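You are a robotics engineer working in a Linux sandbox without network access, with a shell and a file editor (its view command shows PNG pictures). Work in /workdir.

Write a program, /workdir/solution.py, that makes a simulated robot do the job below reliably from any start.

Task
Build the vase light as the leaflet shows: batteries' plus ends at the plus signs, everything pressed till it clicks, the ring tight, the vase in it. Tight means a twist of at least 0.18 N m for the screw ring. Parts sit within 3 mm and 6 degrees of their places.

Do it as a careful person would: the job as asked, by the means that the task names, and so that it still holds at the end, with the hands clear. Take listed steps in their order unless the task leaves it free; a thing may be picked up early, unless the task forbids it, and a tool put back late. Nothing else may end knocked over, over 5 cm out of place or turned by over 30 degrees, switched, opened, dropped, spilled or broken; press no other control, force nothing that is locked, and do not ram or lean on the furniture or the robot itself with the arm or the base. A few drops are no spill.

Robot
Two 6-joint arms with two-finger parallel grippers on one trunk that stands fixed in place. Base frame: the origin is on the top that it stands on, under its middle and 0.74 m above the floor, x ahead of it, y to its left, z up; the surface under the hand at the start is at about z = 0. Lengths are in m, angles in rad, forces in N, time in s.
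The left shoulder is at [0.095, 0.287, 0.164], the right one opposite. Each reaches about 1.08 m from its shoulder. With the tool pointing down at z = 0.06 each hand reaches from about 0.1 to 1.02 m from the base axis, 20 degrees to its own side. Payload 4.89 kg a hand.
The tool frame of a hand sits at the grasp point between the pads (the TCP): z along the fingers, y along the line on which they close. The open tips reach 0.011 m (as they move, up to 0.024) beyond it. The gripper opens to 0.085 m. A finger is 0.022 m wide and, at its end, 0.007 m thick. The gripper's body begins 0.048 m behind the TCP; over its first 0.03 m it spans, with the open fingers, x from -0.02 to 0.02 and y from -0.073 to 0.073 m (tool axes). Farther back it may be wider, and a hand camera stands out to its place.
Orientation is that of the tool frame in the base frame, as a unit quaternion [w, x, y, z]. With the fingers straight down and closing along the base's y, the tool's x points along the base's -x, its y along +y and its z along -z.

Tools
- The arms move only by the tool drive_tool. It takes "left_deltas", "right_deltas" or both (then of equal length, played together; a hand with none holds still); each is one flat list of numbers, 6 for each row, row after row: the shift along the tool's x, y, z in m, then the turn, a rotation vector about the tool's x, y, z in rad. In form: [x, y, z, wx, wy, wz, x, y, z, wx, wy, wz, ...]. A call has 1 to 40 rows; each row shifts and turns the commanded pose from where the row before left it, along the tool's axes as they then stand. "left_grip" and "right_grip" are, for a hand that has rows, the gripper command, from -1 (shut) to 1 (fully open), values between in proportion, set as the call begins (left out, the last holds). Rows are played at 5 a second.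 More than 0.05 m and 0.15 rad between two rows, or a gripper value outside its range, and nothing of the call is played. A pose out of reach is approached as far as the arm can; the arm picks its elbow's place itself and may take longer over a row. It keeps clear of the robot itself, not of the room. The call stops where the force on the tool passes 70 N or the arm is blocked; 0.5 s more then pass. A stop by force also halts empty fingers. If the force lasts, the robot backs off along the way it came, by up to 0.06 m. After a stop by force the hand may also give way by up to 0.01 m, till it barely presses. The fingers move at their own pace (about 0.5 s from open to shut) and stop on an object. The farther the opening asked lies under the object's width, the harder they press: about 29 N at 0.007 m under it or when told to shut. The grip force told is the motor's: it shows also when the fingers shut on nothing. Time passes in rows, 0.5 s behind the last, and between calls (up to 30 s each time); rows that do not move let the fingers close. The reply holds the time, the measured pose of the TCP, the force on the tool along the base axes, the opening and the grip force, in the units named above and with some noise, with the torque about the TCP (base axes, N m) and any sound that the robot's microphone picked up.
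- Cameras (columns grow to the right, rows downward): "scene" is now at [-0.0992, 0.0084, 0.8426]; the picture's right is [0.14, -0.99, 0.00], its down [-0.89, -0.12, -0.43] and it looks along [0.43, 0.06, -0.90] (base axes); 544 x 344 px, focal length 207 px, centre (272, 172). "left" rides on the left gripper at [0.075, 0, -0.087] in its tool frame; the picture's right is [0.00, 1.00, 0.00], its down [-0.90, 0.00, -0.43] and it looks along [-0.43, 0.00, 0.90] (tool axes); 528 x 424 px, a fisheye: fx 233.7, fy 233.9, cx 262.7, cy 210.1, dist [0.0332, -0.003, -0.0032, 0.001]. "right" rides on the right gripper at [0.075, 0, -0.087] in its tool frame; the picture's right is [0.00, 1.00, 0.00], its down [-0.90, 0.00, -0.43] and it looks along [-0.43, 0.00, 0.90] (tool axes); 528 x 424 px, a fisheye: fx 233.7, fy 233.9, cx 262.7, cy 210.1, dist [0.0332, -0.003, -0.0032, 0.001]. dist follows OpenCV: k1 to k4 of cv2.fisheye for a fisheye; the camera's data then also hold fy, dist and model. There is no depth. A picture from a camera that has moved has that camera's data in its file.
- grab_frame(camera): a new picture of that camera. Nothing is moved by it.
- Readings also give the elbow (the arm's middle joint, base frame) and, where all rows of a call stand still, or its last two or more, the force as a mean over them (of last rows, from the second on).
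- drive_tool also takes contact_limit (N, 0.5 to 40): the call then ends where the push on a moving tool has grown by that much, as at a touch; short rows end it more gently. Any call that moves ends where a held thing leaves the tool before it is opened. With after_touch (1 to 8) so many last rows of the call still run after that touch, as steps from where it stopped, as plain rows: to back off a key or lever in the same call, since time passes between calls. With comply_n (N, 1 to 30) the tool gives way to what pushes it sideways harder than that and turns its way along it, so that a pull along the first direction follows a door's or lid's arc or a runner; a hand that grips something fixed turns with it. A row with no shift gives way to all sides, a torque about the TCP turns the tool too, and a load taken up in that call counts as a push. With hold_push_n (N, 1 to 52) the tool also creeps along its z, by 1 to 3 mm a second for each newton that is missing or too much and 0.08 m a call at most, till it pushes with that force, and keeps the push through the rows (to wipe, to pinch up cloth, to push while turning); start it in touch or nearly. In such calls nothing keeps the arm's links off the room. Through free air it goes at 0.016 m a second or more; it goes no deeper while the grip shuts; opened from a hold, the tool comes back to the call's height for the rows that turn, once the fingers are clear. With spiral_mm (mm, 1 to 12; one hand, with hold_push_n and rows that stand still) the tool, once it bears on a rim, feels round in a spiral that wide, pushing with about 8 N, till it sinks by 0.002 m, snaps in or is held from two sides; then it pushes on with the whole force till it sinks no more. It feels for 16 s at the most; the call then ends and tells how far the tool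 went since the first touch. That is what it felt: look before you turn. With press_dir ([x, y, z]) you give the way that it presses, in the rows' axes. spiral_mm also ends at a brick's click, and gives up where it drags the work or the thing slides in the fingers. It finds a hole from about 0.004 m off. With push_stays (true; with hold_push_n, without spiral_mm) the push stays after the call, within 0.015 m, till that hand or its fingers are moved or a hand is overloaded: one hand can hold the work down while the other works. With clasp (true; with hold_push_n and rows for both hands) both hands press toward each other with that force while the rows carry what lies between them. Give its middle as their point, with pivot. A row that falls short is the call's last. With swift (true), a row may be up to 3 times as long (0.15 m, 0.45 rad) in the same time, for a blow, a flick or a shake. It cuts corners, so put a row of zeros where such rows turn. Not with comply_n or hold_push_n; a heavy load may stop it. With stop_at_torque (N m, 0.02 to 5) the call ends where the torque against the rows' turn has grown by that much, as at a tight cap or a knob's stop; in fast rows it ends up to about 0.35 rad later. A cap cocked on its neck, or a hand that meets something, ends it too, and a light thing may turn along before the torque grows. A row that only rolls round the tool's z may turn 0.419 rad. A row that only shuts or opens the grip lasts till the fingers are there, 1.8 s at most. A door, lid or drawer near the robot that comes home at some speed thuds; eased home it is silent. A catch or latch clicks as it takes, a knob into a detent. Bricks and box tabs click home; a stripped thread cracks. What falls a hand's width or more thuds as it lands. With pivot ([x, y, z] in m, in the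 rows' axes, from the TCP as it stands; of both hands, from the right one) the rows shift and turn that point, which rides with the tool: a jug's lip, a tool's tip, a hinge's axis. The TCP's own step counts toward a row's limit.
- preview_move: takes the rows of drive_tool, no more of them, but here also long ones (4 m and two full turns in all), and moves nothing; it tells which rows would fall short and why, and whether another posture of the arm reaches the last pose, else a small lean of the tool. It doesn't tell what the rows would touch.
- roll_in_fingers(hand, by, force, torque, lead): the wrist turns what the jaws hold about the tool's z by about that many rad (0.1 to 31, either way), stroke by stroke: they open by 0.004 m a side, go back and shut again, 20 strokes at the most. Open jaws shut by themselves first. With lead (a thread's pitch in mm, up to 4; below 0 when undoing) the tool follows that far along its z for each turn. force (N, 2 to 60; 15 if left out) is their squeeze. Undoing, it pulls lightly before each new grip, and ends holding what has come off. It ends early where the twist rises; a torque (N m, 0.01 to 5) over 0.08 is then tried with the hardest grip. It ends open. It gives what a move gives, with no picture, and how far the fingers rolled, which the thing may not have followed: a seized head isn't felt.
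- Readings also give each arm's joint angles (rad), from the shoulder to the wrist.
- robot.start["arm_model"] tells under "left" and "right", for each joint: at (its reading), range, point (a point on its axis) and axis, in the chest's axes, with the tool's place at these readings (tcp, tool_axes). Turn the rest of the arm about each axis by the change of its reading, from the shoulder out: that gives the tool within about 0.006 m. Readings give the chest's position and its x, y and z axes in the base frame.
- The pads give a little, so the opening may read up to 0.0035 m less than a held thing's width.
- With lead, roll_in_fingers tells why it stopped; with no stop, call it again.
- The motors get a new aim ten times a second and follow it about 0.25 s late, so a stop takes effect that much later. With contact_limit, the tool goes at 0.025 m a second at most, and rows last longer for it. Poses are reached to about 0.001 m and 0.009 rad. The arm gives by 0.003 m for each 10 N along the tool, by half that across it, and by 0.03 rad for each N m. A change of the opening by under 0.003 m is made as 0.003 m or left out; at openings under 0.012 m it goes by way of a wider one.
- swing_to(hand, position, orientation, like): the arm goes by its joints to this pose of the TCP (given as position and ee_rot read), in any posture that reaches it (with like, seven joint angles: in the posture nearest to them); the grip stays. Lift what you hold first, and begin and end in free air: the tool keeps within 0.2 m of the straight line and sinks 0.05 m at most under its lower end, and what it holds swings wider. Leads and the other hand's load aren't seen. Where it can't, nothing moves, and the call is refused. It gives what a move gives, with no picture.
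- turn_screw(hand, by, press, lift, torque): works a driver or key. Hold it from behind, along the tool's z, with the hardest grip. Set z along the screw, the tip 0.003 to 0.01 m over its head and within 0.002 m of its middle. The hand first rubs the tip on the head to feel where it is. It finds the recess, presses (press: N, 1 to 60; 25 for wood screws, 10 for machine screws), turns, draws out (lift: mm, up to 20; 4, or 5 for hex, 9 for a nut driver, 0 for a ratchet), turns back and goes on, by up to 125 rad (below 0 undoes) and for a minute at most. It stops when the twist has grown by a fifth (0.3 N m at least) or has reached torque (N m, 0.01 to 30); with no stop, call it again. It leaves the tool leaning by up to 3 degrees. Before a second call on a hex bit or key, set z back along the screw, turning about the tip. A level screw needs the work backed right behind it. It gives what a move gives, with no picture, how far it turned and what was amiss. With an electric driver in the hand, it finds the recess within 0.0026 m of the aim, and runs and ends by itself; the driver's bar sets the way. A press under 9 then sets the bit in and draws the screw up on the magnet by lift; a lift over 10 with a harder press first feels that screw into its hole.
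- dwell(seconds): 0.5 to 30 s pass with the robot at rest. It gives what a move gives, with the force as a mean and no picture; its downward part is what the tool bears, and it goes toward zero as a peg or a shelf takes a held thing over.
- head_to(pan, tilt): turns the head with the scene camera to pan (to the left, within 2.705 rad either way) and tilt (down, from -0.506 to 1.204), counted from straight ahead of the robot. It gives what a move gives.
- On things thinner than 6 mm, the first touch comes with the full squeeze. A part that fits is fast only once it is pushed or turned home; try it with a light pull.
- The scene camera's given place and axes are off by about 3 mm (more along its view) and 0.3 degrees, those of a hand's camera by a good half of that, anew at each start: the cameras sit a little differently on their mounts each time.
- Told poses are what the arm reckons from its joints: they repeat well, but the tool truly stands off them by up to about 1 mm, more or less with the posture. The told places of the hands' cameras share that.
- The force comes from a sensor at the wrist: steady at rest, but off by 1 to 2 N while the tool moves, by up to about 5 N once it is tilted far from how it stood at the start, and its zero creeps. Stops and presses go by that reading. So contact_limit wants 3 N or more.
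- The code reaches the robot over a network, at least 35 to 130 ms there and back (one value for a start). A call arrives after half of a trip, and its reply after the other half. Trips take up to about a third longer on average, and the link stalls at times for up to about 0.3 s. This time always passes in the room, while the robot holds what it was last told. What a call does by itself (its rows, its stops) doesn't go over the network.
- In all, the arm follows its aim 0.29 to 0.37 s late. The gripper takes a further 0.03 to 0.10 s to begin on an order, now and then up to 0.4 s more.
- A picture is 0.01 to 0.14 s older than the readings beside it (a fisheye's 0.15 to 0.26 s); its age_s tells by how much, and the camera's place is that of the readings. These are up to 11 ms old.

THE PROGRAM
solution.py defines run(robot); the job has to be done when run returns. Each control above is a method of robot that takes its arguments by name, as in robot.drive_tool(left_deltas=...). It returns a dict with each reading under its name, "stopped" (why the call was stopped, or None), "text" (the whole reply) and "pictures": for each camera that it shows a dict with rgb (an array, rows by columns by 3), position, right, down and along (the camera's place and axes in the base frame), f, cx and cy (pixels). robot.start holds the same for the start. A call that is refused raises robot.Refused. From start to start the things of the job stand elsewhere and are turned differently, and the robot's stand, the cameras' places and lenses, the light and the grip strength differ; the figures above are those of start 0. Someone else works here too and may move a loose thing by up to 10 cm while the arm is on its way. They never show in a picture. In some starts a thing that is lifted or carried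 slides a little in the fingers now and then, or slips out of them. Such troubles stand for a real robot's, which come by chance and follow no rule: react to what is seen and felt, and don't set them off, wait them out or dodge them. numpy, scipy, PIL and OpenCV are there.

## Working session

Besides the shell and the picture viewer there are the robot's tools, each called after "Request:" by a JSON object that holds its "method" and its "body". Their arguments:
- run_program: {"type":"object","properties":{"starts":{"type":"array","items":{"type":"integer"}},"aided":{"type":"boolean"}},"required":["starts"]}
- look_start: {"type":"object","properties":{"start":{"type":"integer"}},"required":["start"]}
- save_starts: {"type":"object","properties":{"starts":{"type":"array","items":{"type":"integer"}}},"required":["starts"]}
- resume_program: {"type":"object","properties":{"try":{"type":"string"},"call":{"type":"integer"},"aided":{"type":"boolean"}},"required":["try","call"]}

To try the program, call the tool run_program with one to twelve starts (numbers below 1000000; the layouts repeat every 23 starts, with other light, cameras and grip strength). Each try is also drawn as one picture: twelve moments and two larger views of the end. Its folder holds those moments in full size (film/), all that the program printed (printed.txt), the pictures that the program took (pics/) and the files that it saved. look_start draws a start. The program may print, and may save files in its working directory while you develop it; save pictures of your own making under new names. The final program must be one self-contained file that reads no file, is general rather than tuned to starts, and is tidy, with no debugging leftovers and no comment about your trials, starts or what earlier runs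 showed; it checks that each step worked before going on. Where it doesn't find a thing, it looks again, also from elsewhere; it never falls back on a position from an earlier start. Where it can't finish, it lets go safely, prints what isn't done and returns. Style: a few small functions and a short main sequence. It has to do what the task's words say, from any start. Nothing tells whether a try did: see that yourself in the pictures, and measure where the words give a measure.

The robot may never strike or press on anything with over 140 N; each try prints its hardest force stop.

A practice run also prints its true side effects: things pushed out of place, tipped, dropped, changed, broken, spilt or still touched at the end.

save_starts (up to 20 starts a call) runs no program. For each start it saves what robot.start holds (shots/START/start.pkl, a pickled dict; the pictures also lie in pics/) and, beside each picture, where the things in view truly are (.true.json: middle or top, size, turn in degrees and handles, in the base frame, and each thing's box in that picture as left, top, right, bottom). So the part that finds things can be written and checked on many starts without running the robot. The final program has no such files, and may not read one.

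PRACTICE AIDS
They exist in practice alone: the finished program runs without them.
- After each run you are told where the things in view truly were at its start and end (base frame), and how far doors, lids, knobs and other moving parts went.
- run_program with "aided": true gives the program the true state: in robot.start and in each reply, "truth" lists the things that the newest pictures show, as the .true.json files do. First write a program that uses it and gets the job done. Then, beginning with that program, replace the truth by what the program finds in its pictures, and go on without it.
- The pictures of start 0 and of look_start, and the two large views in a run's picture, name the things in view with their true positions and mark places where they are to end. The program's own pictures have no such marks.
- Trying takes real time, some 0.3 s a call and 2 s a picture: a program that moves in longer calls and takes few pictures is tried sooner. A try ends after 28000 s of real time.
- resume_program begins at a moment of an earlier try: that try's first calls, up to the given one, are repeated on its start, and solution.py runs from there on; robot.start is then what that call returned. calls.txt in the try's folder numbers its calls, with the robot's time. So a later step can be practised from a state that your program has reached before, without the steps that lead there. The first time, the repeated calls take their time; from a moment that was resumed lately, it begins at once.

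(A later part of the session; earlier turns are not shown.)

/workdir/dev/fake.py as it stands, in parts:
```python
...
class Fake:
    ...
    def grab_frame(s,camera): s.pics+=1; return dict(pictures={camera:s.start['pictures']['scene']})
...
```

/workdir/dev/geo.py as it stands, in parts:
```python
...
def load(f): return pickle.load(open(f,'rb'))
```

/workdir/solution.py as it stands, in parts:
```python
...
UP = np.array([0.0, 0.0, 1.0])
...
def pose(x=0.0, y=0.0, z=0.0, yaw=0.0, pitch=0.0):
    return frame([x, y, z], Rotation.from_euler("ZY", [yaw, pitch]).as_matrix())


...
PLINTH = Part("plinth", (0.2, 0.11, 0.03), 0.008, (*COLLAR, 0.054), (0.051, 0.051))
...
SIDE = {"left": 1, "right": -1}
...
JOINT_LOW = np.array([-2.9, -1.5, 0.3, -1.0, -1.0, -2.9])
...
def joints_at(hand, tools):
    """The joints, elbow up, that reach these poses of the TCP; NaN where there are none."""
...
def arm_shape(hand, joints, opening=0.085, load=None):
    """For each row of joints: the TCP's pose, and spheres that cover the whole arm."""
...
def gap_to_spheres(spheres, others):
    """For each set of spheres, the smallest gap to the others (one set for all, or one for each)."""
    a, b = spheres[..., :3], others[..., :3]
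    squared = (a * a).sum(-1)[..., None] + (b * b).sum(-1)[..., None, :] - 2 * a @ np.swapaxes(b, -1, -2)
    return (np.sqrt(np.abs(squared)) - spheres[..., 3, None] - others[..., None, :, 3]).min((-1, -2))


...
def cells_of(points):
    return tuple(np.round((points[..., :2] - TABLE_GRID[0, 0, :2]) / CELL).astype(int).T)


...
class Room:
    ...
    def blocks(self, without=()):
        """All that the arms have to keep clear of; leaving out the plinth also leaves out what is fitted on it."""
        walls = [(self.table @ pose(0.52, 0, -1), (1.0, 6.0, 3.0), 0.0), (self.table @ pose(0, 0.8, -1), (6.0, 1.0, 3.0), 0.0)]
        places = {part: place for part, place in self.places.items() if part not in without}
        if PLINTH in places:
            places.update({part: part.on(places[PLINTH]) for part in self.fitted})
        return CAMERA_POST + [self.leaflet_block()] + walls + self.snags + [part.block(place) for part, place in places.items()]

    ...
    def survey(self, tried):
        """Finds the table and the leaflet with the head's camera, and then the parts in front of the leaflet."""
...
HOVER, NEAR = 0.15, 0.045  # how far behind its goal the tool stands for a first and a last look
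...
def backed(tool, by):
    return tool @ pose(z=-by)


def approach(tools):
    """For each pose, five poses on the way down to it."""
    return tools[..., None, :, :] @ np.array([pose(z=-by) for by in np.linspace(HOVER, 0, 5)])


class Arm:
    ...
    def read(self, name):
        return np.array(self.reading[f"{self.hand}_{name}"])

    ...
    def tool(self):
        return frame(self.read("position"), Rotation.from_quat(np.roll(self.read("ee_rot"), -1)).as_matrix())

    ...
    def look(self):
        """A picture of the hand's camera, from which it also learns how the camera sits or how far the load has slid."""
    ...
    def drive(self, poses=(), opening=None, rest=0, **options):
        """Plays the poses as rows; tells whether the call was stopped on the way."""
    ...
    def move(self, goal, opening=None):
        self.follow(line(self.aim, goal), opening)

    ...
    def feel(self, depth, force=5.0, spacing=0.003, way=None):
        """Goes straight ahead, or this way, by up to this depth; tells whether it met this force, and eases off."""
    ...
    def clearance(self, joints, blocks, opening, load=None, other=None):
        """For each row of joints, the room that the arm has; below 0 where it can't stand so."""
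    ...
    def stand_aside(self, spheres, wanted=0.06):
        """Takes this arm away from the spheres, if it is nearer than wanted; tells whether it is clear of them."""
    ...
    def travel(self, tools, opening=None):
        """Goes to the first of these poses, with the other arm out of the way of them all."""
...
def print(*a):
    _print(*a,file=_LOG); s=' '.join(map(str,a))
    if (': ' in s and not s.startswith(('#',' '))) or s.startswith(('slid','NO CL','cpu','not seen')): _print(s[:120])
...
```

```bash
cd /workdir; ls runs/031_start302 | head -30; ls runs/031_start302/film; grep -n "#44[0-9]\|#45[0-9]" runs/031_start302/log.txt | cut -c1-220; sed -n 448,456p runs/031_start302/calls.txt | cut -c1-200
```

```text
calls.txt
film
film.png
log.txt
p003.pkl
p005.pkl
p008.pkl
p011.pkl
p013.pkl
p017.pkl
p019.pkl
p023.pkl
p025.pkl
p040.pkl
p042.pkl
p046.pkl
p048.pkl
p052.pkl
p054.pkl
p069.pkl
p071.pkl
p075.pkl
p077.pkl
p081.pkl
p083.pkl
p099.pkl
p101.pkl
p105.pkl
p107.pkl
p111.pkl
00_0s.png
01_37s.png
02_73s.png
03_123s.png
04_177s.png
05_251s.png
06_351s.png
07_490s.png
08_641s.png
09_793s.png
10_929s.png
11_1072s.png
573:#440 t787 l move<home_in<_peek n5 [0.307, 0.0774, 0.0816] F [0.2, 0.6, 0.4] w 0.0536 0.0
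574:#441 pic left diffuser cap ['home_in', '_peek', 'step']
576:#442 t789 l move<home_in<_peek n3 [0.3457, 0.0872, 0.0815] F [0.1, 0.0, -0.8] w 0.0536 0.2
577:#443 t791 l move<_peek<step n6 [0.3463, 0.088, 0.2316] F [-0.1, 0.5, -1.4] w 0.0536 0.1
578:#444 t793 l travel<home_in<take n8 [0.3068, 0.0781, 0.2102] F [-0.7, 0.1, 1.1] w 0.0536 0.0
579:#445 pic left diffuser cap ['home_in', 'take', 'turn_up']
581:#446 t795 l move<home_in<take n6 [0.3249, 0.0838, 0.0842] F [-1.5, 1.0, 2.1] w 0.0536 0.0
582:#447 pic left diffuser cap ['home_in', 'take', 'turn_up']
584:#448 t797 l move<home_in<take n3 [0.3054, 0.079, 0.0649] F [-1.1, 0.5, 1.6] w 0.0536 0.1
585:#449 t798 l move<settle<take n3 [0.312, 0.0811, 0.0575] F [-1.6, 0.0, 2.5] w 0.0536 0.0
586:#450 t800 l move<settle<take n3 [0.3119, 0.081, 0.0564] F [-0.8, 0.5, 2.1] w 0.0536 0.1
587:#451 t801 l move<settle<take n3 [0.3119, 0.081, 0.0564] F [-1.0, 0.6, 2.0] w 0.0536 0.0
588:#452 t806 l feel<lower<take n12 [0.3348, 0.0886, 0.049] F [-1.5, 0.8, 1.1] w 0.0536 0.0 the left forearm leant on something, up to 79 N hardest press of base, trunk or arm so far: 79 N stops so far: 1 stopped in row 
589:#453 t807 l feel<lower<take n4 [0.3421, 0.09, 0.0406] F [-1.8, 0.3, 1.5] w 0.0536 0.0 hardest press of base, trunk or arm so far: 79 N stops so far: 1
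590:#454 t809 l take<turn_up<step n1 [0.3421, 0.09, 0.0405] F [-1.7, 0.4, 1.6] w 0.0412 32.3 hardest press of base, trunk or arm so far: 79 N stops so far: 1
591:#455 t811 l move<turn_up<step n6 [0.2417, 0.0712, 0.1493] F [-1.8, 0.5, 0.9] w 0.0412 32.6 hardest press of base, trunk or arm so far: 79 N stops so far: 1
592:#456 t818 l travel<set_down<turn_up n32 [0.2602, -0.0013, 0.1205] F [-1.5, 1.5, -0.5] w 0.0412 32.9 hardest press of base, trunk or arm so far: 79 N stops so far: 1
593:#457 t820 l move<set_down<turn_up n6 [0.3364, 0.0763, 0.0523] F [-2.2, 1.3, 0.4] w 0.0412 32.3 hardest press of base, trunk or arm so far: 79 N stops so far: 1
594:#458 t823 l feel<lower<set_down n16 [0.337, 0.0767, 0.0234] F [-1.3, 1.7, 0.7] w 0.0412 32.8 hardest press of base, trunk or arm so far: 79 N stops so far: 1 stopped in row 12 (left hand): the force on the tool chang
595:#459 t824 l feel<lower<set_down n6 [0.337, 0.0767, 0.0234] F [-1.6, 2.0, 0.8] w 0.0412 32.2 hardest press of base, trunk or arm so far: 79 N stops so far: 1 stopped in row 3 (left hand): the force on the tool changed
448 797.2 s drive_tool
449 798.5 s drive_tool
450 799.9 s drive_tool
451 801.3 s drive_tool
452 805.5 s drive_tool
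453 807.1 s drive_tool
454 808.9 s drive_tool
455 810.9 s drive_tool
456 818.1 s drive_tool
```

View /workdir/runs/031_start302/film/09_793s.png

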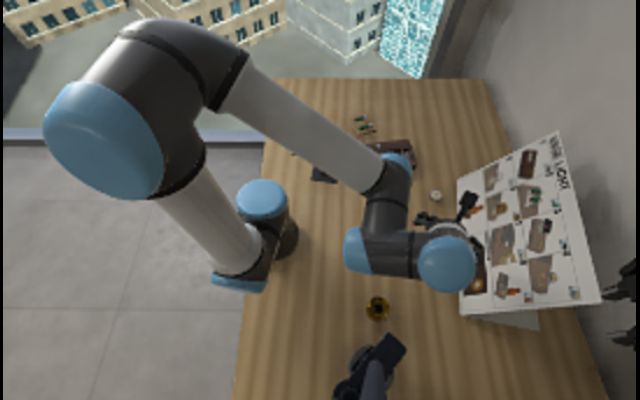

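```bash
cd /workdir; ls runs/030_start309/film; grep -n "#32[0-9]\|#33[0-9]" runs/030_start309/log.txt | cut -c1-160; cat runs/031_start302/printed.txt | tail -20 | cut -c1-300
```

```text
00_0s.png
01_24s.png
02_60s.png
03_90s.png
04_113s.png
05_167s.png
06_210s.png
07_293s.png
08_371s.png
09_461s.png
10_641s.png
11_691s.png
417:#320 t648 r move<home_in<take n6 [-0.2128, 0.0538, 0.0917] F [-1.2, -0.5, 1.4] w 0.0686 0.0
418:#321 pic right screw ring ['home_in', 'take', 'turn_up']
420:#322 t650 r move<home_in<take n3 [-0.2267, 0.0383, 0.0731] F [-1.1, -0.5, 1.6] w 0.0686 0.0
421:#323 t651 r move<settle<take n3 [-0.2218, 0.0441, 0.0647] F [-1.4, -0.1, 1.4] w 0.0686 0.0
422:#324 t652 r move<settle<take n3 [-0.2214, 0.043, 0.0649] F [-1.5, -0.3, 1.6] w 0.0686 0.0
423:#325 t654 r move<settle<take n3 [-0.2199, 0.0428, 0.0647] F [-1.3, 0.1, 1.2] w 0.0686 0.0
424:#326 t657 r feel<lower<take n12 [-0.2052, 0.0606, 0.0405] F [-1.9, -0.4, 1.5] w 0.0686 0.1
425:#327 t658 r take<turn_up<step n1 [-0.2053, 0.0605, 0.0406] F [-1.6, -0.6, 1.8] w 0.0558 24.6
426:#328 t660 r move<turn_up<step n6 [-0.273, -0.0168, 0.1499] F [-1.4, 0.1, 0.3] w 0.0558 24.9
427:#329 t666 r travel<set_down<turn_up n26 [-0.3052, -0.1398, 0.1299] F [-0.5, 0.9, 0.3] w 0.0558 24.7
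428:#330 t668 r move<set_down<turn_up n6 [-0.2923, -0.0307, 0.0612] F [0.2, -0.2, 0.7] w 0.0558 24.6
429:#331 t670 r feel<lower<set_down n16 [-0.2949, -0.0249, 0.0705] F [-0.2, 0.2, 0.8] w 0.0558 24.4 the right forearm leant on something, up to 77 N hardest pre
430:#332 t673 r feel<lower<set_down n19 [-0.2977, -0.0178, 0.071] F [-0.7, 1.0, 0.9] w 0.0558 24.7 the right forearm leant on something, up to 74 N hardest pres
432:#333 t675 r rise<back_off<step n6 [-0.2972, -0.0182, 0.2002] F [-1.0, 1.3, -0.2] w 0.0558 24.9 hardest press of base, trunk or arm so far: 75 N stops so far
433:#334 t678 r travel<set_down<put_back n7 [-0.3942, -0.1814, 0.1288] F [0.4, 1.0, 0.7] w 0.0558 24.4 hardest press of base, trunk or arm so far: 75 N stops so
434:#335 t680 r move<set_down<put_back n6 [-0.3942, -0.0714, 0.0604] F [-0.4, 0.1, 1.1] w 0.0558 24.5 hardest press of base, trunk or arm so far: 75 N stops so 
435:#336 t683 r feel<lower<set_down n16 [-0.3943, -0.071, 0.0267] F [0.0, 0.5, 2.6] w 0.0558 24.9 hardest press of base, trunk or arm so far: 75 N stops so far:
436:#337 t684 r feel<lower<set_down n4 [-0.3945, -0.0711, 0.0267] F [0.4, 0.5, 2.9] w 0.0558 25.0 hardest press of base, trunk or arm so far: 75 N stops so far:
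437:#338 t685 r release<set_down<put_back n1 [-0.3945, -0.0711, 0.0267] F [0.3, 0.6, 2.1] w 0.0679 0.0 hardest press of base, trunk or arm so far: 75 N stops so
438:#339 t687 r move<release<set_down n6 [-0.3943, -0.1813, 0.1287] F [0.1, 1.8, 1.4] w 0.0679 0.0 hardest press of base, trunk or arm so far: 75 N stops so far
not seen dimmer knob
not seen dimmer knob
not seen dimmer knob
not seen dimmer knob
not seen dimmer knob
not seen dimmer knob
not seen diffuser cap
not seen diffuser cap
not seen diffuser cap
not seen diffuser cap
not seen diffuser cap
not seen diffuser cap
cpu 52.8
```

```bash
cd /workdir; cat src/*.py > solution.py; cat >> solution.py <<'E'

def run(robot):
    room = Room(robot)
    room.arms = arms = [Arm(robot, hand, room) for hand in SIDE]
    arms[0].other, arms[1].other = arms[1], arms[0]
    room.survey(0)
    arm=arms[0]
    def go(j0,j1,n,**kw):
        T=arm_shape('left',np.linspace(j0,j1,n))[0]
        st=arm.drive(T[1:],rest=2,**kw)
        ex=[l for l in arm.reading['text'].split('\n') if not l.startswith(('t:','left_','right_','chest','head','left joints','right joints'))]
        now=joints_at('left',arm.tool); S=arm_shape('left',now[None])[1]
        print(np.round(j1,2),'now',now.round(2),'gap',gap_to_spheres(S[:,31:],S[:,16:24]).round(3),arm.read('contact_force'),[e[:200] for e in ex])
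        return joints_at('left',arm.aim)
    j=joints_at('left',arm.aim); print(j, arms[1].tool[:3,3])
    arms[1].stand_aside(arm_shape('left',np.array([[0.0,-0.1,2.1,0,0,0]]))[1][0],0.3)
    j=go(j,np.array([0.0,-0.1,2.0,0,0,0]),40)
    for j5,roll in [(2.54,-1.66),(2.54,-2.19),(2.54,0),(2.8,-2.19),(2.8,1.5)]:
        j=go(j,np.array([0.0,-0.0,2.0,2.0-j5,0.4,roll]),40)
        for tilt in (0.55,0.7,0.85,1.0):
            j=go(j,np.array([0.0,-0.0,2.0,2.0-j5,tilt,roll]),10)
            if arm.reading['stopped']: break
        j=go(j,np.array([0.0,-0.0,2.0,2.0-j5,0.4,roll]),10)
E
cp solution.py /tmp/probe_sol.py
```

```text
(no output)
```

Request:
{"method": "run_program", "body": {"starts": [302]}}

```text
start 302: the program ran to its end; ended at 150 s after 46 calls; force stops 0; side effects: none; picture: runs/034_start302/film.png
truly, at the start (base frame, m): walnut plinth middle [0.5, 0.378, 0.021], turned 144.0 degrees; diffuser cap middle [0.405, 0.142, 0.008], turned 142.0 degrees; orange bud vase middle [0.213, 0.16, 0.058], turned 147.0 degrees; battery middle [0.581, 0.548, 0.015], turned -116.0 degrees; battery middle [0.562, 0.508, 0.015], turned -116.0 degrees; battery cover middle [0.32, 0.469, 0.01], turned 126.0 degrees; lamp puck middle [0.313, 0.256, 0.012], turned 126.0 degrees; screw ring middle [0.116, 0.076, 0.016], turned 75.0 degrees; dimmer knob middle [0.404, 0.559, 0.009], turned -18.0 degrees; leaflet middle [0.484, -0.04, 0.133], turned -146.0 degrees; cell holder middle [0.572, 0.529, 0.006], turned -116.0 degrees
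truly, at the end (base frame, m): walnut plinth middle [0.5, 0.378, 0.021], turned 144.0 degrees; diffuser cap middle [0.405, 0.142, 0.008], turned 142.0 degrees; orange bud vase middle [0.213, 0.16, 0.058], turned 147.0 degrees; battery middle [0.581, 0.548, 0.015], turned -116.0 degrees; battery middle [0.562, 0.508, 0.015], turned -116.0 degrees; battery cover middle [0.32, 0.469, 0.01], turned 126.0 degrees; lamp puck middle [0.313, 0.256, 0.012], turned 126.0 degrees; screw ring middle [0.116, 0.076, 0.016], turned 75.0 degrees; dimmer knob middle [0.404, 0.559, 0.009], turned -18.0 degrees; cell holder middle [0.572, 0.529, 0.006], turned -116.0 degrees; leaflet middle [0.484, -0.04, 0.133], turned -146.0 degrees
.3 -0.9] []
[ 0.   -0.    2.   -0.54  1.   -2.19] now [ 0.    0.    2.   -0.54  0.97 -2.2 ] gap [0.035] [-1.1  2.5 -0.8] ["left hand out of reach, approached as far as the arm can: row 9 (row 9: the arm would meet the robot's body; short by 0.004 m and 0.017 rad)"]
[ 0.   -0.    2.   -0.54  0.4  -2.19] now [-0.    0.    2.   -0.54  0.41 -2.19] gap [0.074] [-1.6  0.2  0.6] []
[ 0.   -0.    2.   -0.54  0.4   0.  ] now [-0.    0.    2.   -0.55  0.41 -0.  ] gap [0.074] [-1.1  0.8  0.2] []
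[ 0.   -0.    2.   -0.54  0.55  0.  ] now [-0.    0.    2.   -0.54  0.55  0.  ] gap [0.066] [-1.6  0.9 -0.5] []
[ 0.   -0.    2.   -0.54  0.7   0.  ] now [-0.    0.    2.   -0.54  0.7   0.  ] gap [0.048] [-1.7  0.2 -0.5] []
[ 0.   -0.    2.   -0.54  0.85  0.  ] now [-0.    0.01  2.   -0.54  0.85  0.  ] gap [0.029] [-1.9  2.1 -0.6] []
[ 0.   -0.    2.   -0.54  1.    0.  ] now [ 0.    0.    2.   -0.54  1.   -0.  ] gap [0.011] [-1.1  2.4 -0.7] []
[ 0.   -0.    2.   -0.54  0.4   0.  ] now [ 0.    0.01  2.   -0.54  0.4   0.  ] gap [0.074] [-1.6  1.1 -0.3] []
[ 0.   -0.    2.   -0.8   0.4  -2.19] now [ 0.    0.01  2.   -0.8   0.4  -2.19] gap [0.074] [-1.8  0.6  0.8] []
[ 0.   -0.    2.   -0.8   0.55 -2.19] now [ 0.    0.01  2.01 -0.81  0.55 -2.2 ] gap [0.067] [-2.7  0.6  0.4] []
[ 0.   -0.    2.   -0.8   0.7  -2.19] now [ 0.    0.01  2.   -0.8   0.7  -2.19] gap [0.059] [-1.3  1.   0. ] []
[ 0.   -0.    2.   -0.8   0.85 -2.19] now [ 0.    0.01  2.   -0.81  0.85 -2.2 ] gap [0.048] [-2.   1.9  0.3] []
[ 0.   -0.    2.   -0.8   1.   -2.19] now [ 0.    0.01  2.   -0.81  0.99 -2.2 ] gap [0.033] [-1.1  1.8 -0.6] ["left hand out of reach, approached as far as the arm can: row 9 (row 9: the arm would meet the robot's body; short by 0.003 m and 0.017 rad)"]
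[ 0.   -0.    2.   -0.8   0.4  -2.19] now [ 0.   -0.    2.   -0.81  0.4  -2.19] gap [0.074] [-1.7  1.3  1.6] []
[ 0.  -0.   2.  -0.8  0.4  1.5] now [ 0.  -0.   2.  -0.8  0.4  1.5] gap [0.074] [-1.4  0.9  0.7] []
[ 0.   -0.    2.   -0.8   0.55  1.5 ] now [-0.    0.    2.   -0.81  0.55  1.5 ] gap [0.067] [-1.2  0.7  0.4] []
[ 0.  -0.   2.  -0.8  0.7  1.5] now [ 0.   -0.    2.   -0.8   0.69  1.5 ] gap [0.057] [-0.8  0.8  0. ] []
[ 0.   -0.    2.   -0.8   0.85  1.5 ] now [ 0.    0.    2.   -0.8   0.85  1.5 ] gap [0.047] [-1.1  1.8  0. ] []
[ 0.  -0.   2.  -0.8  1.   1.5] now [ 0.    0.    2.   -0.81  1.    1.49] gap [0.039] [-1.6  0.7 -0.1] []
[ 0.  -0.   2.  -0.8  0.4  1.5] now [-0.   0.   2.  -0.8  0.4  1.5] gap [0.074] [-2.   1.2  1.4] []
```

```bash
cd /workdir; export OMP_NUM_THREADS=1; cat > /tmp/t2.py <<'E'
import sys,glob,pickle; sys.path.insert(0,'/tmp')
from core import *
def info(run,n,hand,j):
    T,S=arm_shape(hand,np.array([j])); S=S[0]; last={}
    for f in sorted(glob.glob(f'runs/{run}/p*.pkl')):
        d=pickle.load(open(f,'rb'))
        if d['n']>n+40: break
        for t in d['truth']:
            if d['n']<n: last[t['name']]=(d['n'],t)
            elif t['name'] in last and norm(np.subtract(t['centre'],last[t['name']][1]['centre']))>0.003 : print('  later',d['n'],t['name'],t['centre'],t['tilt'])
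        if d['n']<n: D=d
    for k,(m,t) in last.items():
        g=norm(S[3:31,:3]-t['centre'],axis=1); print(m,k,t['centre'],t['size'],t['tilt'],'nearest sphere',g.argmin()+3,g.min().round(3))
    print({k:v[:3,3].round(3).tolist() for k,v in D['places'].items()}); print('other',{h:a['aim'][:3,3].round(3) for h,a in D['arms'].items()})
    o='left' if hand=='right' else 'right'
    So=arm_shape(o,joints_at(o,D['arms'][o]['aim'][None]))[1][0]; print('gap other',gap_to_spheres(S[None,3:],So))
    print('table',D['table'][:3,3].round(3),np.arctan2(D['table'][1,0],D['table'][0,0]))
info('031_start302',452,'left',[-0.91,0.36,2.49,-0.41,0.65,-2.19])
info('030_start309',331,'right',[2.36,0.43,2.05,-0.06,-0.75,1.66])
E
python3 /tmp/t2.py
```

```text
  later 464 diffuser cap [0.35, 0.091, 0.008] 0
  later 464 corner post [-0.092, -0.141, 0.054] 0
  later 464 corner post [-0.127, -0.177, 0.054] 0
  later 466 diffuser cap [0.35, 0.091, 0.008] 0
  later 466 corner post [-0.092, -0.141, 0.054] 0
  later 466 corner post [-0.127, -0.177, 0.054] 0
  later 470 diffuser cap [0.35, 0.091, 0.008] 0
  later 470 corner post [-0.092, -0.141, 0.054] 0
  later 470 corner post [-0.127, -0.177, 0.054] 0
  later 472 diffuser cap [0.35, 0.091, 0.008] 0
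  later 472 corner post [-0.092, -0.141, 0.054] 0
  later 472 corner post [-0.127, -0.177, 0.054] 0
  later 477 diffuser cap [0.35, 0.091, 0.008] 0
  later 477 battery [0.581, 0.548, 0.015] 11
  later 477 corner post [-0.092, -0.141, 0.054] 0
  later 477 corner post [-0.127, -0.177, 0.054] 0
  later 479 diffuser cap [0.35, 0.091, 0.008] 0
  later 479 corner post [-0.092, -0.141, 0.054] 0
  later 479 corner post [-0.127, -0.177, 0.054] 0
447 walnut plinth [0.5, 0.378, 0.021] [0.2, 0.11, 0.042] 0 nearest sphere 24 0.338
447 diffuser cap [0.345, 0.088, 0.021] [0.041, 0.041, 0.015] 90 nearest sphere 24 0.241
447 orange bud vase [0.213, 0.16, 0.058] [0.056, 0.056, 0.115] 0 nearest sphere 25 0.134
447 battery [0.562, 0.508, 0.015] [0.014, 0.05, 0.014] 11 nearest sphere 24 0.455
447 battery cover [0.32, 0.469, 0.01] [0.086, 0.061, 0.019] 0 nearest sphere 24 0.305
447 lamp puck [0.499, 0.169, 0.012] [0.032, 0.032, 0.023] 0 nearest sphere 24 0.314
447 screw ring [0.116, 0.076, 0.016] [0.056, 0.056, 0.032] 0 nearest sphere 27 0.179
447 dimmer knob [0.305, 0.607, 0.009] [0.022, 0.022, 0.017] 0 nearest sphere 3 0.39
447 leaflet [0.484, -0.04, 0.133] [0.42, 0.193, 0.265] 0 nearest sphere 30 0.341
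382 cell holder [0.572, 0.529, 0.006] [0.09, 0.072, 0.011] 0 nearest sphere 24 0.478
323 lantern roof [-0.042, -0.269, 0.028] [0.124, 0.124, 0.055] 0 nearest sphere 30 0.438
447 corner post [-0.057, -0.106, 0.054] [0.018, 0.018, 0.092] 0 nearest sphere 27 0.321
323 post holder [-0.11, -0.159, 0.012] [0.196, 0.06, 0.024] 0 nearest sphere 27 0.406
{'plinth': [0.5, 0.378, 0.0], 'battery cover': [0.317, 0.467, 0.0], 'first battery': [0.56, 0.508, 0.008], 'second battery': [0.58, 0.549, 0.008], 'vase': [0.214, 0.159, 0.0], 'screw ring': [0.116, 0.076, 0.0], 'dimmer knob': [0.305, 0.607, 0.0], 'lamp puck': [0.499, 0.169, 0.0], 'diffuser cap~': [0.345, 0.088, 0.0]}
other {'left': array([0.324, 0.084, 0.084]), 'right': array([ 0.268, -0.187,  0.362])}
gap other [0.23319818]
table [1.128 0.35  0.   ] -0.7941248096574199
  later 341 battery [0.618, 0.396, 0.015] 11
  later 341 screw ring [-0.395, -0.058, 0.016] 0
  later 341 dome nut [-0.224, -0.165, 0.009] 0
321 walnut plinth [0.397, 0.303, 0.021] [0.2, 0.11, 0.042] 0 nearest sphere 24 0.768
321 diffuser cap [0.121, 0.161, 0.008] [0.041, 0.041, 0.015] 0 nearest sphere 24 0.488
321 orange bud vase [0.282, 0.136, 0.058] [0.056, 0.056, 0.115] 0 nearest sphere 24 0.582
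321 battery [0.582, 0.37, 0.015] [0.014, 0.05, 0.014] 11 nearest sphere 24 0.955
321 battery cover [0.612, 0.56, 0.01] [0.086, 0.061, 0.019] 0 nearest sphere 24 1.086
321 lamp puck [0.294, 0.037, 0.012] [0.032, 0.032, 0.023] 0 nearest sphere 24 0.576
321 screw ring [-0.198, 0.068, 0.028] [0.056, 0.056, 0.032] 90 nearest sphere 24 0.275
280 dimmer knob [0.411, 0.78, 0.011] [0.022, 0.022, 0.017] 90 nearest sphere 24 1.108
284 leaflet [0.525, -0.01, 0.133] [0.42, 0.193, 0.265] 0 nearest sphere 3 0.671
172 cell holder [0.601, 0.384, 0.006] [0.09, 0.072, 0.011] 0 nearest sphere 24 0.98
321 corner post [-0.163, -0.212, 0.054] [0.018, 0.018, 0.092] 0 nearest sphere 23 0.219
321 dome nut [-0.185, -0.126, 0.009] [0.019, 0.019, 0.018] 0 nearest sphere 24 0.235
321 post holder [-0.11, -0.159, 0.012] [0.196, 0.06, 0.024] 0 nearest sphere 24 0.258
284 lantern roof [-0.042, -0.269, 0.028] [0.124, 0.124, 0.055] 0 nearest sphere 3 0.24
{'battery cover': [0.611, 0.562, 0.0], 'first battery': [0.582, 0.37, 0.008], 'second battery': [0.616, 0.396, 0.008], 'plinth': [0.396, 0.302, 0.0], 'vase': [0.279, 0.137, 0.0], 'dimmer knob~': [0.41, 0.784, 0.0], 'lamp puck': [0.292, 0.039, -0.0], 'diffuser cap': [0.121, 0.161, -0.0], 'screw ring~': [-0.198, 0.068, -0.0]}
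other {'left': array([-0.424,  0.734,  0.23 ]), 'right': array([-0.212,  0.052,  0.092])}
gap other [0.48496253]
table [1.113 0.363 0.   ] -0.7853981633974484
```

View /workdir/runs/030_start309/film/10_641s.png

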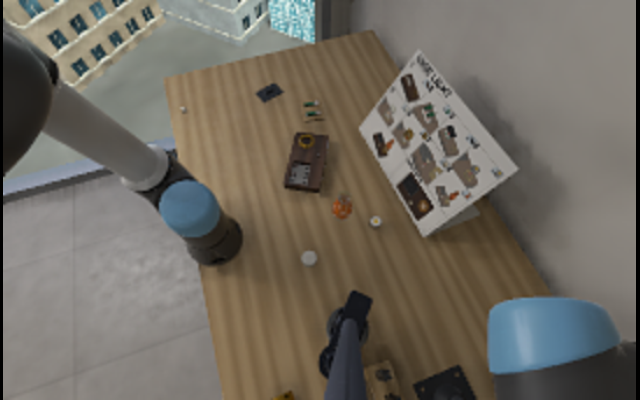

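```bash
cd /workdir; head -14 runs/034_start302/printed.txt | cut -c1-330; sed -n 429,431p runs/030_start309/log.txt; sed -n 588p runs/031_start302/log.txt; python3 - <<'E'
import pickle
for r,n in(('031_start302',447),('030_start309',321)):
    d=pickle.load(open(f'/workdir/runs/{r}/p{n}.pkl','rb')); print(d['pose']['text'])
E
```

```text
[1.6        0.2        1.65       0.         0.         0.18091476] [0.253  0.1938 0.36  ]
[ 0.  -0.1  2.   0.   0.   0. ] now [ 0.   -0.11  2.01 -0.   -0.   -0.  ] gap [0.083] [-0.1  0.4 -0.4] []
[ 0.   -0.    2.   -0.54  0.4  -1.66] now [ 0.   -0.    2.   -0.54  0.4  -1.66] gap [0.074] [-2.3  0.  -0.3] []
[ 0.   -0.    2.   -0.54  0.55 -1.66] now [ 0.   -0.    2.01 -0.54  0.55 -1.66] gap [0.064] [-1.2  0.5 -0.9] []
[ 0.   -0.    2.   -0.54  0.7  -1.66] now [ 0.   -0.    2.01 -0.54  0.7  -1.66] gap [0.053] [-1.7  0.5 -0.6] []
[ 0.   -0.    2.   -0.54  0.85 -1.66] now [ 0.   -0.    2.01 -0.54  0.85 -1.66] gap [0.044] [-1.8  1.3 -1.6] []
[ 0.   -0.    2.   -0.54  1.   -1.66] now [ 0.   -0.    2.01 -0.54  1.   -1.66] gap [0.039] [-1.5  1.5 -0.7] []
[ 0.   -0.    2.   -0.54  0.4  -1.66] now [ 0.   -0.    2.01 -0.54  0.4  -1.66] gap [0.074] [-2.4  1.2  0.7] []
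[ 0.   -0.    2.   -0.54  0.4  -2.19] now [ 0.   -0.    2.01 -0.54  0.4  -2.19] gap [0.074] [-1.9  1.  -0.4] []
[ 0.   -0.    2.   -0.54  0.55 -2.19] now [ 0.   -0.    2.01 -0.54  0.55 -2.19] gap [0.067] [-1.9  0.3 -0.6] []
[ 0.   -0.    2.   -0.54  0.7  -2.19] now [ 0.    0.    2.01 -0.54  0.7  -2.19] gap [0.059] [-1.5  1.4 -0.2] []
[ 0.   -0.    2.   -0.54  0.85 -2.19] now [ 0.    0.    2.01 -0.55  0.85 -2.2 ] gap [0.048] [-1.4  1.3 -0.9] []
[ 0.   -0.    2.   -0.54  1.   -2.19] now [ 0.    0.    2.   -0.54  0.97 -2.2 ] gap [0.035] [-1.1  2.5 -0.8] ["left hand out of reach, approached as far as the arm can: row 9 (row 9: the arm would meet the robot's body; short by 0.004 m and 0.017 rad)"]
[ 0.   -0.    2.   -0.54  0.4  -2.19] now [-0.    0.    2.   -0.54  0.41 -2.19] gap [0.074] [-1.6  0.2  0.6] []
#331 t670 r feel<lower<set_down n16 [-0.2949, -0.0249, 0.0705] F [-0.2, 0.2, 0.8] w 0.0558 24.4 the right forearm leant on something, up to 77 N hardest press of base, trunk or arm so far: 75 N stops so far: 1 stopped in row 4 (right hand): the arm was blocked (forearm on something outside); the commanded pose is now the measured one
#332 t673 r feel<lower<set_down n19 [-0.2977, -0.0178, 0.071] F [-0.7, 1.0, 0.9] w 0.0558 24.7 the right forearm leant on something, up to 74 N hardest press of base, trunk or arm so far: 75 N stops so far: 2 stopped in row 8 (right hand): the arm was blocked (forearm on something outside); the commanded pose is now the measured one
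screw ring: something is in the way under the screw ring
#452 t806 l feel<lower<take n12 [0.3348, 0.0886, 0.049] F [-1.5, 0.8, 1.1] w 0.0536 0.0 the left forearm leant on something, up to 79 N hardest press of base, trunk or arm so far: 79 N stops so far: 1 stopped in row 12 (left hand): the arm was blocked (forearm on something outside); the commanded pose is now the measured one
t: 795.4
left_position: [0.3249, 0.0838, 0.0842]
left_ee_rot: [-0.031, 0.927, 0.087, 0.364]
left_contact_force: [-1.5, 1.0, 2.1]
left_mean force: [-1.3, 0.77, 2.32]
left_moment: [-0.12, 0.05, -0.12]
left_gripper_width: 0.0536
left_grasp_force: 0.0
left_joint angles: [0.935, 0.225, 0.0, 2.475, 3.089, 2.227, -2.154]
left_elbow: [0.111, 0.339, 0.5779]
right_position: [0.2684, -0.1864, 0.3607]
right_ee_rot: [0.0, 0.866, -0.501, 0.001]
right_contact_force: [-0.8, 0.3, -1.0]
right_mean force: [-0.51, 0.3, -0.94]
right_moment: [-0.01, -0.12, 0.01]
right_gripper_width: 0.0542
right_grasp_force: 0.0
right_joint angles: [0.401, -0.501, 0.0, 1.902, 1.405, 1.573, -1.691]
right_elbow: [-0.1299, -0.493, 0.537]
left joints allow a turn about the tool's z of: [0.873, -5.061]
chest position: [-0.0001, -0.0, 0.164]
chest axes: [[1.0, 0.0, 0.0], [0.0, 1.0, 0.0], [0.0, 0.0, 1.0]]
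head pan, tilt: [0.792, 1.03]
t: 647.9
left_position: [-0.4238, 0.7346, 0.233]
left_ee_rot: [0.001, -0.036, 0.999, 0.003]
left_contact_force: [-0.1, 0.5, -0.2]
left_mean force: [-0.27, 0.37, -0.29]
left_moment: [-0.02, -0.03, -0.02]
left_gripper_width: 0.0445
left_grasp_force: 0.0
left_joint angles: [-2.803, 0.197, 0.0, 1.646, 1.845, 1.564, -2.73]
left_elbow: [-0.0161, 0.454, 0.581]
right_position: [-0.2128, 0.0538, 0.0917]
right_ee_rot: [-0.15, 0.847, 0.385, 0.334]
right_contact_force: [-1.2, -0.5, 1.4]
right_mean force: [-1.39, -0.34, 1.04]
right_moment: [0.02, -0.1, -0.06]
right_gripper_width: 0.0686
right_grasp_force: 0.0
right_joint angles: [2.138, 0.4, 0.0, 2.089, 2.745, 2.285, -1.953]
right_elbow: [-0.0349, -0.2841, 0.5551]
right joints allow a turn about the tool's z of: [4.887, -1.047]
chest position: [-0.0001, 0.0, 0.1641]
chest axes: [[1.0, 0.0, 0.0], [0.0, 1.0, 0.0], [0.0, 0.0, 1.0]]
head pan, tilt: [0.44, 1.087]
```

View /workdir/runs/030_start309/film/11_691s.png

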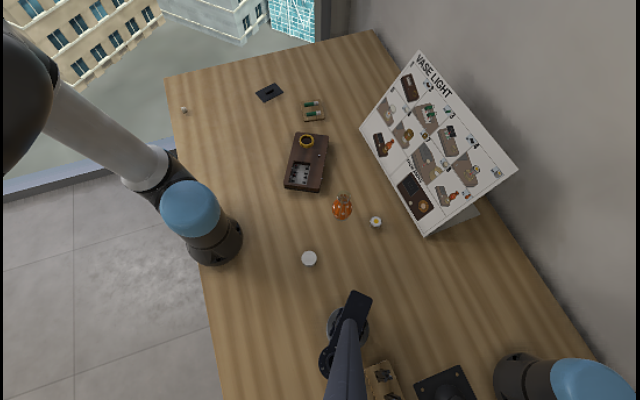

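```bash
cd /workdir; cat src/*.py > solution.py; cat >> solution.py <<'E'

def run(robot):
    room = Room(robot)
    room.arms = arms = [Arm(robot, hand, room) for hand in SIDE]
    arms[0].other, arms[1].other = arms[1], arms[0]
    room.survey(0)
    is309 = room.places[PLINTH][0,3] < 0.45
    arm = arms[1] if is309 else arms[0]
    def tell(tag):
        ex=[l for l in arm.reading['text'].split('\n') if not l.startswith(('t:','left_','right_','chest','head','left joints','right joints'))]
        print(tag,arm.read('position'),arm.read('joint angles'),arm.read('contact_force'),[e[:110] for e in ex if 'so far' not in e])
    if is309:
        T=arm_shape('right',np.array([[2.36,0.43,2.05,-0.06,-0.75,1.66]]))[0][0]; T[:3,3]=[-0.2923,-0.0307,0.0612]
        for k in range(2):
            arm.travel(approach(T),0.056); tell('over')
            arm.move(T); tell('at')
            arm.feel(0.03,way=-UP); tell('feel')
            arm.move(backed(T,HOVER))
    else:
        T=arm_shape('left',np.array([[-0.91,0.36,2.49,-0.41,0.65,-2.19]]))[0][0]; T[:3,3]=[0.3119,0.081,0.0564]
        for k in range(2):
            arm.travel(approach(T),0.054); tell('over')
            arm.move(T); tell('at')
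            arm.feel(0.034); tell('feel')
            arm.move(backed(T,HOVER))
E
```

```text
(no output)
```

Request:
{"method": "run_program", "body": {"starts": [309,302]}}

```text
start 309: the program crashed; ended at 14 s after 8 calls; force stops 0; side effects: none; picture: runs/035_start309/film.png
truly, at the start (base frame, m): walnut plinth middle [0.397, 0.303, 0.021], turned 16.0 degrees; diffuser cap middle [0.194, 0.365, 0.008], turned -25.0 degrees; orange bud vase middle [0.282, 0.136, 0.058], turned -24.0 degrees; battery middle [0.618, 0.396, 0.015], turned -144.0 degrees; battery middle [0.582, 0.37, 0.015], turned -144.0 degrees; battery cover middle [0.612, 0.56, 0.01], turned 152.0 degrees; lamp puck middle [0.031, 0.125, 0.012], turned 8.0 degrees; screw ring middle [0.089, 0.273, 0.016], turned -88.0 degrees; dimmer knob middle [0.301, 0.503, 0.009], turned -23.0 degrees; leaflet middle [0.525, -0.01, 0.133], turned -132.0 degrees
truly, at the end (base frame, m): walnut plinth middle [0.397, 0.303, 0.021], turned 16.0 degrees; diffuser cap middle [0.194, 0.365, 0.008], turned -25.0 degrees; orange bud vase middle [0.282, 0.136, 0.058], turned -24.0 degrees; battery middle [0.618, 0.396, 0.015], turned -144.0 degrees; battery middle [0.582, 0.37, 0.015], turned -144.0 degrees; battery cover middle [0.612, 0.56, 0.01], turned 152.0 degrees; lamp puck middle [0.031, 0.125, 0.012], turned 8.0 degrees; screw ring middle [0.089, 0.273, 0.016], turned -88.0 degrees; dimmer knob middle [0.301, 0.503, 0.009], turned -23.0 degrees; leaflet middle [0.525, -0.01, 0.133], turned -132.0 degrees
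Traceback (most recent call last):
  File "solution.py", line 1515, in run
    arm.travel(approach(T),0.056); tell('over')
    ~~~~~~~~~~^^^^^^^^^^^^^^^^^^^
  File "solution.py", line 1069, in travel
    raise Trouble(f"the {self.hand} arm finds no free way")
<run_path>.Trouble: the right arm finds no free way

start 302: the program ran to its end; ended at 45 s after 18 calls; force stops 0; side effects: none; picture: runs/035_start302/film.png
truly, at the start (base frame, m): walnut plinth middle [0.5, 0.378, 0.021], turned 144.0 degrees; diffuser cap middle [0.405, 0.142, 0.008], turned 142.0 degrees; orange bud vase middle [0.213, 0.16, 0.058], turned 147.0 degrees; battery middle [0.581, 0.548, 0.015], turned -116.0 degrees; battery middle [0.562, 0.508, 0.015], turned -116.0 degrees; battery cover middle [0.32, 0.469, 0.01], turned 126.0 degrees; lamp puck middle [0.313, 0.256, 0.012], turned 126.0 degrees; screw ring middle [0.116, 0.076, 0.016], turned 75.0 degrees; dimmer knob middle [0.404, 0.559, 0.009], turned -18.0 degrees; leaflet middle [0.484, -0.04, 0.133], turned -146.0 degrees; cell holder middle [0.572, 0.529, 0.006], turned -116.0 degrees
truly, at the end (base frame, m): walnut plinth middle [0.5, 0.378, 0.021], turned 144.0 degrees; diffuser cap middle [0.405, 0.142, 0.008], turned 142.0 degrees; orange bud vase middle [0.214, 0.16, 0.058], turned 147.0 degrees; battery middle [0.581, 0.548, 0.015], turned -116.0 degrees; battery middle [0.562, 0.508, 0.015], turned -116.0 degrees; battery cover middle [0.32, 0.469, 0.01], turned 126.0 degrees; lamp puck middle [0.313, 0.256, 0.012], turned 126.0 degrees; screw ring middle [0.116, 0.076, 0.016], turned 75.0 degrees; dimmer knob middle [0.404, 0.559, 0.009], turned -18.0 degrees; leaflet middle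 [0.484, -0.04, 0.133], turned -146.0 degrees; corner post middle [-0.057, -0.106, 0.054], turned -135.0 degrees; corner post middle [-0.092, -0.141, 0.054], turned -135.0 degrees; post holder middle [-0.11, -0.159, 0.012], turned -135.0 degrees; lantern roof middle [-0.042, -0.269, 0.028], turned -135.0 degrees
over [0.2106 0.0637 0.1655] [ 1.248 -0.073  0.     2.367  2.426  2.316 -1.765] [-0.3 -0.7  1.9] []
at [0.3115 0.0821 0.0561] [ 0.972  0.319  0.     2.492  3.176  2.246 -2.117] [-1.7 -0.2  1.7] []
feel [0.3335 0.0877 0.0493] [ 0.913  0.367  0.     2.498  3.286  2.224 -2.19 ] [-0.7  0.   1.1] ['the left forearm leant on something, up to 78 N', 'stopped in row 12 (left hand): the arm was blocked (forearm on something outside); the commanded pose is now t']
over [0.2107 0.0629 0.166 ] [ 1.25  -0.073  0.     2.365  2.428  2.316 -1.763] [-1.  -0.4  1.4] []
at [0.3118 0.0813 0.0559] [ 0.972  0.319  0.     2.492  3.178  2.246 -2.117] [-2.2  0.7  1.7] []
feel [0.3337 0.0874 0.0497] [ 0.913  0.367  0.     2.498  3.29   2.222 -2.19 ] [-1.7 -0.8  0.9] ['the left forearm leant on something, up to 79 N', 'stopped in row 12 (left hand): the arm was blocked (forearm on something outside); the commanded pose is now t']
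```

```bash
cd /workdir; cat src/*.py > solution.py; cat >> solution.py <<'E'

def run(robot):
    room = Room(robot)
    room.arms = arms = [Arm(robot, hand, room) for hand in SIDE]
    arms[0].other, arms[1].other = arms[1], arms[0]
    room.survey(0)
    room.gap_to_strange = lambda s: np.ones(len(s))
    arm = arms[1]
    def tell(tag):
        ex=[l for l in arm.reading['text'].split('\n') if not l.startswith(('t:','left_','right_','chest','head','left joints','right joints'))]
        print(tag,arm.read('position'),arm.read('joint angles'),arm.read('contact_force'),[e[:60] for e in ex if 'so far' not in e])
    T0=arm_shape('right',np.array([[2.36,0.43,2.05,-0.06,-0.75,1.66]]))[0][0]; T0[:3,3]=[-0.2923,-0.0307,0.0612]
    for k in (0,0.15,-0.1):
        try:
            T=pose(0.06,-0.42)@pose(yaw=k)@pose(-0.06,0.42)@T0
            arm.travel(approach(T),0.056); tell('over')
            if k==0: arm.look()
            arm.move(T); tell('at')
            arm.feel(0.025,way=-UP); tell('feel')
            arm.move(backed(T,HOVER))
        except Trouble as e: print(e)
    robot.head_to(pan=-2.4,tilt=1.2); robot.grab_frame(camera='scene')
E
```

```text
(no output)
```

Request:
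{"method": "run_program", "body": {"starts": [309]}}

```text
start 309: the program ran to its end; ended at 39 s after 10 calls; force stops 0; side effects: none; picture: runs/036_start309/film.png
truly, at the start (base frame, m): walnut plinth middle [0.397, 0.303, 0.021], turned 16.0 degrees; diffuser cap middle [0.194, 0.365, 0.008], turned -25.0 degrees; orange bud vase middle [0.282, 0.136, 0.058], turned -24.0 degrees; battery middle [0.618, 0.396, 0.015], turned -144.0 degrees; battery middle [0.582, 0.37, 0.015], turned -144.0 degrees; battery cover middle [0.612, 0.56, 0.01], turned 152.0 degrees; lamp puck middle [0.031, 0.125, 0.012], turned 8.0 degrees; screw ring middle [0.089, 0.273, 0.016], turned -88.0 degrees; dimmer knob middle [0.301, 0.503, 0.009], turned -23.0 degrees; leaflet middle [0.525, -0.01, 0.133], turned -132.0 degrees
truly, at the end (base frame, m): walnut plinth middle [0.397, 0.303, 0.021], turned 16.0 degrees; diffuser cap middle [0.194, 0.365, 0.008], turned -25.0 degrees; orange bud vase middle [0.282, 0.136, 0.058], turned -24.0 degrees; battery middle [0.618, 0.396, 0.015], turned -144.0 degrees; battery middle [0.582, 0.37, 0.015], turned -144.0 degrees; battery cover middle [0.612, 0.56, 0.01], turned 152.0 degrees; lamp puck middle [0.031, 0.125, 0.012], turned 8.0 degrees; screw ring middle [0.089, 0.273, 0.016], turned -88.0 degrees; dimmer knob middle [0.301, 0.503, 0.009], turned -23.0 degrees; leaflet middle [0.525, -0.01, 0.133], turned -132.0 degrees
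the right arm finds no free way
the right arm finds no free way
the right arm finds no free way
```

```bash
cd /workdir; cat src/*.py > solution.py; cat >> solution.py <<'E'

JOINT_LOW[3]=-1.5
def run(robot):
    room = Room(robot)
    room.arms = arms = [Arm(robot, hand, room) for hand in SIDE]
    arms[0].other, arms[1].other = arms[1], arms[0]
    room.survey(0)
    room.gap_to_strange = lambda s: np.ones(len(s))
    def tell(tag):
        ex=[l for l in arm.reading['text'].split('\n') if not l.startswith(('t:','left_','right_','chest','head','left joints','right joints'))]
        j=joints_at(arm.hand,arm.tool); S=arm_shape(arm.hand,j[None])[1][0]
        print(tag,arm.read('position'),j.round(2),'wrist',S[23,:3].round(3),arm.read('contact_force'),[e[:60] for e in ex if 'so far' not in e])
    for l,e in ((0.65,2.4),(0.9,1.9)):
        best=[]
        for arm in arms:
            for h in np.linspace(-2.5,2.5,101):
                j=np.array([[h,l,e,-1.0,0,0]]); T,S=arm_shape(arm.hand,j)
                T=T[0]; T[2,3]+=0.27-S[0,23,2]
                J=joints_at(arm.hand,np.array([pose(z=-z)@T for z in (0,0.05,0.1,0.15,0.2)]))
                try: ok=room.bare[cells_of(S[0,23:28])].all()
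                except IndexError: ok=False
                if ok: best.append((arm.clearance(J,room.blocks(),0.085).min(),arm,T))
        c,arm,T=max(best,key=lambda b:b[0]); print(c,arm.hand)
        if c<0: continue
        try:
            arm.travel([T]); tell('over')
            arm.move(pose(z=-0.05)@T); tell('at')
            for k in range(9):
                st=arm.feel(0.018,way=-UP); tell('feel')
                if st: break
            arm.move(T)
        except Trouble as e: print(e)
E
```

```text
(no output)
```

Request:
{"method": "run_program", "body": {"starts": [309]}}

```text
start 309: the program ran to its end; ended at 48 s after 20 calls; force stops 0; side effects: none; picture: runs/037_start309/film.png
truly, at the start (base frame, m): walnut plinth middle [0.397, 0.303, 0.021], turned 16.0 degrees; diffuser cap middle [0.194, 0.365, 0.008], turned -25.0 degrees; orange bud vase middle [0.282, 0.136, 0.058], turned -24.0 degrees; battery middle [0.618, 0.396, 0.015], turned -144.0 degrees; battery middle [0.582, 0.37, 0.015], turned -144.0 degrees; battery cover middle [0.612, 0.56, 0.01], turned 152.0 degrees; lamp puck middle [0.031, 0.125, 0.012], turned 8.0 degrees; screw ring middle [0.089, 0.273, 0.016], turned -88.0 degrees; dimmer knob middle [0.301, 0.503, 0.009], turned -23.0 degrees; leaflet middle [0.525, -0.01, 0.133], turned -132.0 degrees
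truly, at the end (base frame, m): walnut plinth middle [0.397, 0.303, 0.021], turned 16.0 degrees; diffuser cap middle [0.194, 0.365, 0.008], turned -25.0 degrees; orange bud vase middle [0.282, 0.136, 0.058], turned -24.0 degrees; battery middle [0.618, 0.396, 0.015], turned -144.0 degrees; battery middle [0.582, 0.37, 0.015], turned -144.0 degrees; battery cover middle [0.612, 0.56, 0.01], turned 152.0 degrees; lamp puck middle [0.031, 0.125, 0.012], turned 8.0 degrees; screw ring middle [0.089, 0.273, 0.016], turned -88.0 degrees; dimmer knob middle [0.301, 0.503, 0.009], turned -23.0 degrees; leaflet middle [0.525, -0.01, 0.133], turned -132.0 degrees
0.05174005374868575 left
the left arm finds no free way
0.08446920294714019 left
over [0.6589 0.8435 0.2241] [ 0.8   0.45  1.9  -1.    0.    0.  ] wrist [0.384 0.752 0.27 ] [ 0.3  2.3 -1. ] []
at [0.659  0.8437 0.1737] [ 0.8   0.55  1.93 -1.    0.    0.  ] wrist [0.384 0.752 0.22 ] [ 0.6  2.3 -0.6] []
feel [0.6592 0.8438 0.1555] [ 0.8   0.58  1.93 -1.    0.    0.  ] wrist [0.384 0.752 0.202] [-0.1  2.6 -0.8] []
feel [0.6594 0.8438 0.1379] [ 0.8   0.62  1.93 -1.    0.    0.  ] wrist [0.384 0.752 0.184] [ 0.7  2.6 -0.6] []
feel [0.659  0.8437 0.1198] [ 0.8   0.66  1.94 -1.    0.    0.  ] wrist [0.384 0.752 0.166] [ 0.3  2.3 -0.5] []
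feel [0.6591 0.8438 0.1016] [ 0.8   0.7   1.94 -1.    0.    0.  ] wrist [0.384 0.752 0.148] [ 0.6  2.6 -0.6] []
feel [0.6591 0.8435 0.0844] [ 0.8   0.73  1.93 -1.    0.    0.  ] wrist [0.384 0.752 0.131] [ 0.1  2.1 -0.6] []
feel [0.6591 0.8438 0.066 ] [ 0.8   0.78  1.93 -1.    0.    0.  ] wrist [0.384 0.752 0.112] [ 0.5  2.5 -1.2] []
feel [0.659  0.8436 0.0485] [ 0.8   0.82  1.92 -1.    0.    0.  ] wrist [0.384 0.752 0.095] [ 0.2  2.5 -0.8] []
feel [0.6589 0.8435 0.0306] [ 0.8   0.86  1.91 -1.    0.    0.  ] wrist [0.384 0.752 0.077] [ 0.2  2.3 -1.2] []
feel [0.6589 0.8435 0.0278] [ 0.8   0.86  1.91 -1.    0.    0.  ] wrist [0.384 0.752 0.075] [-0.3  1.8  0.3] ['stopped in row 3 (left hand): the force on the tool changed ']
```

```bash
cd /workdir; ls runs/036_start309/pics | tail -4; cp $(ls runs/036_start309/pics/*scene.png | tail -1) /tmp/a.png
```

```text
009_right.json
009_right.png
012_scene.json
012_scene.png
```

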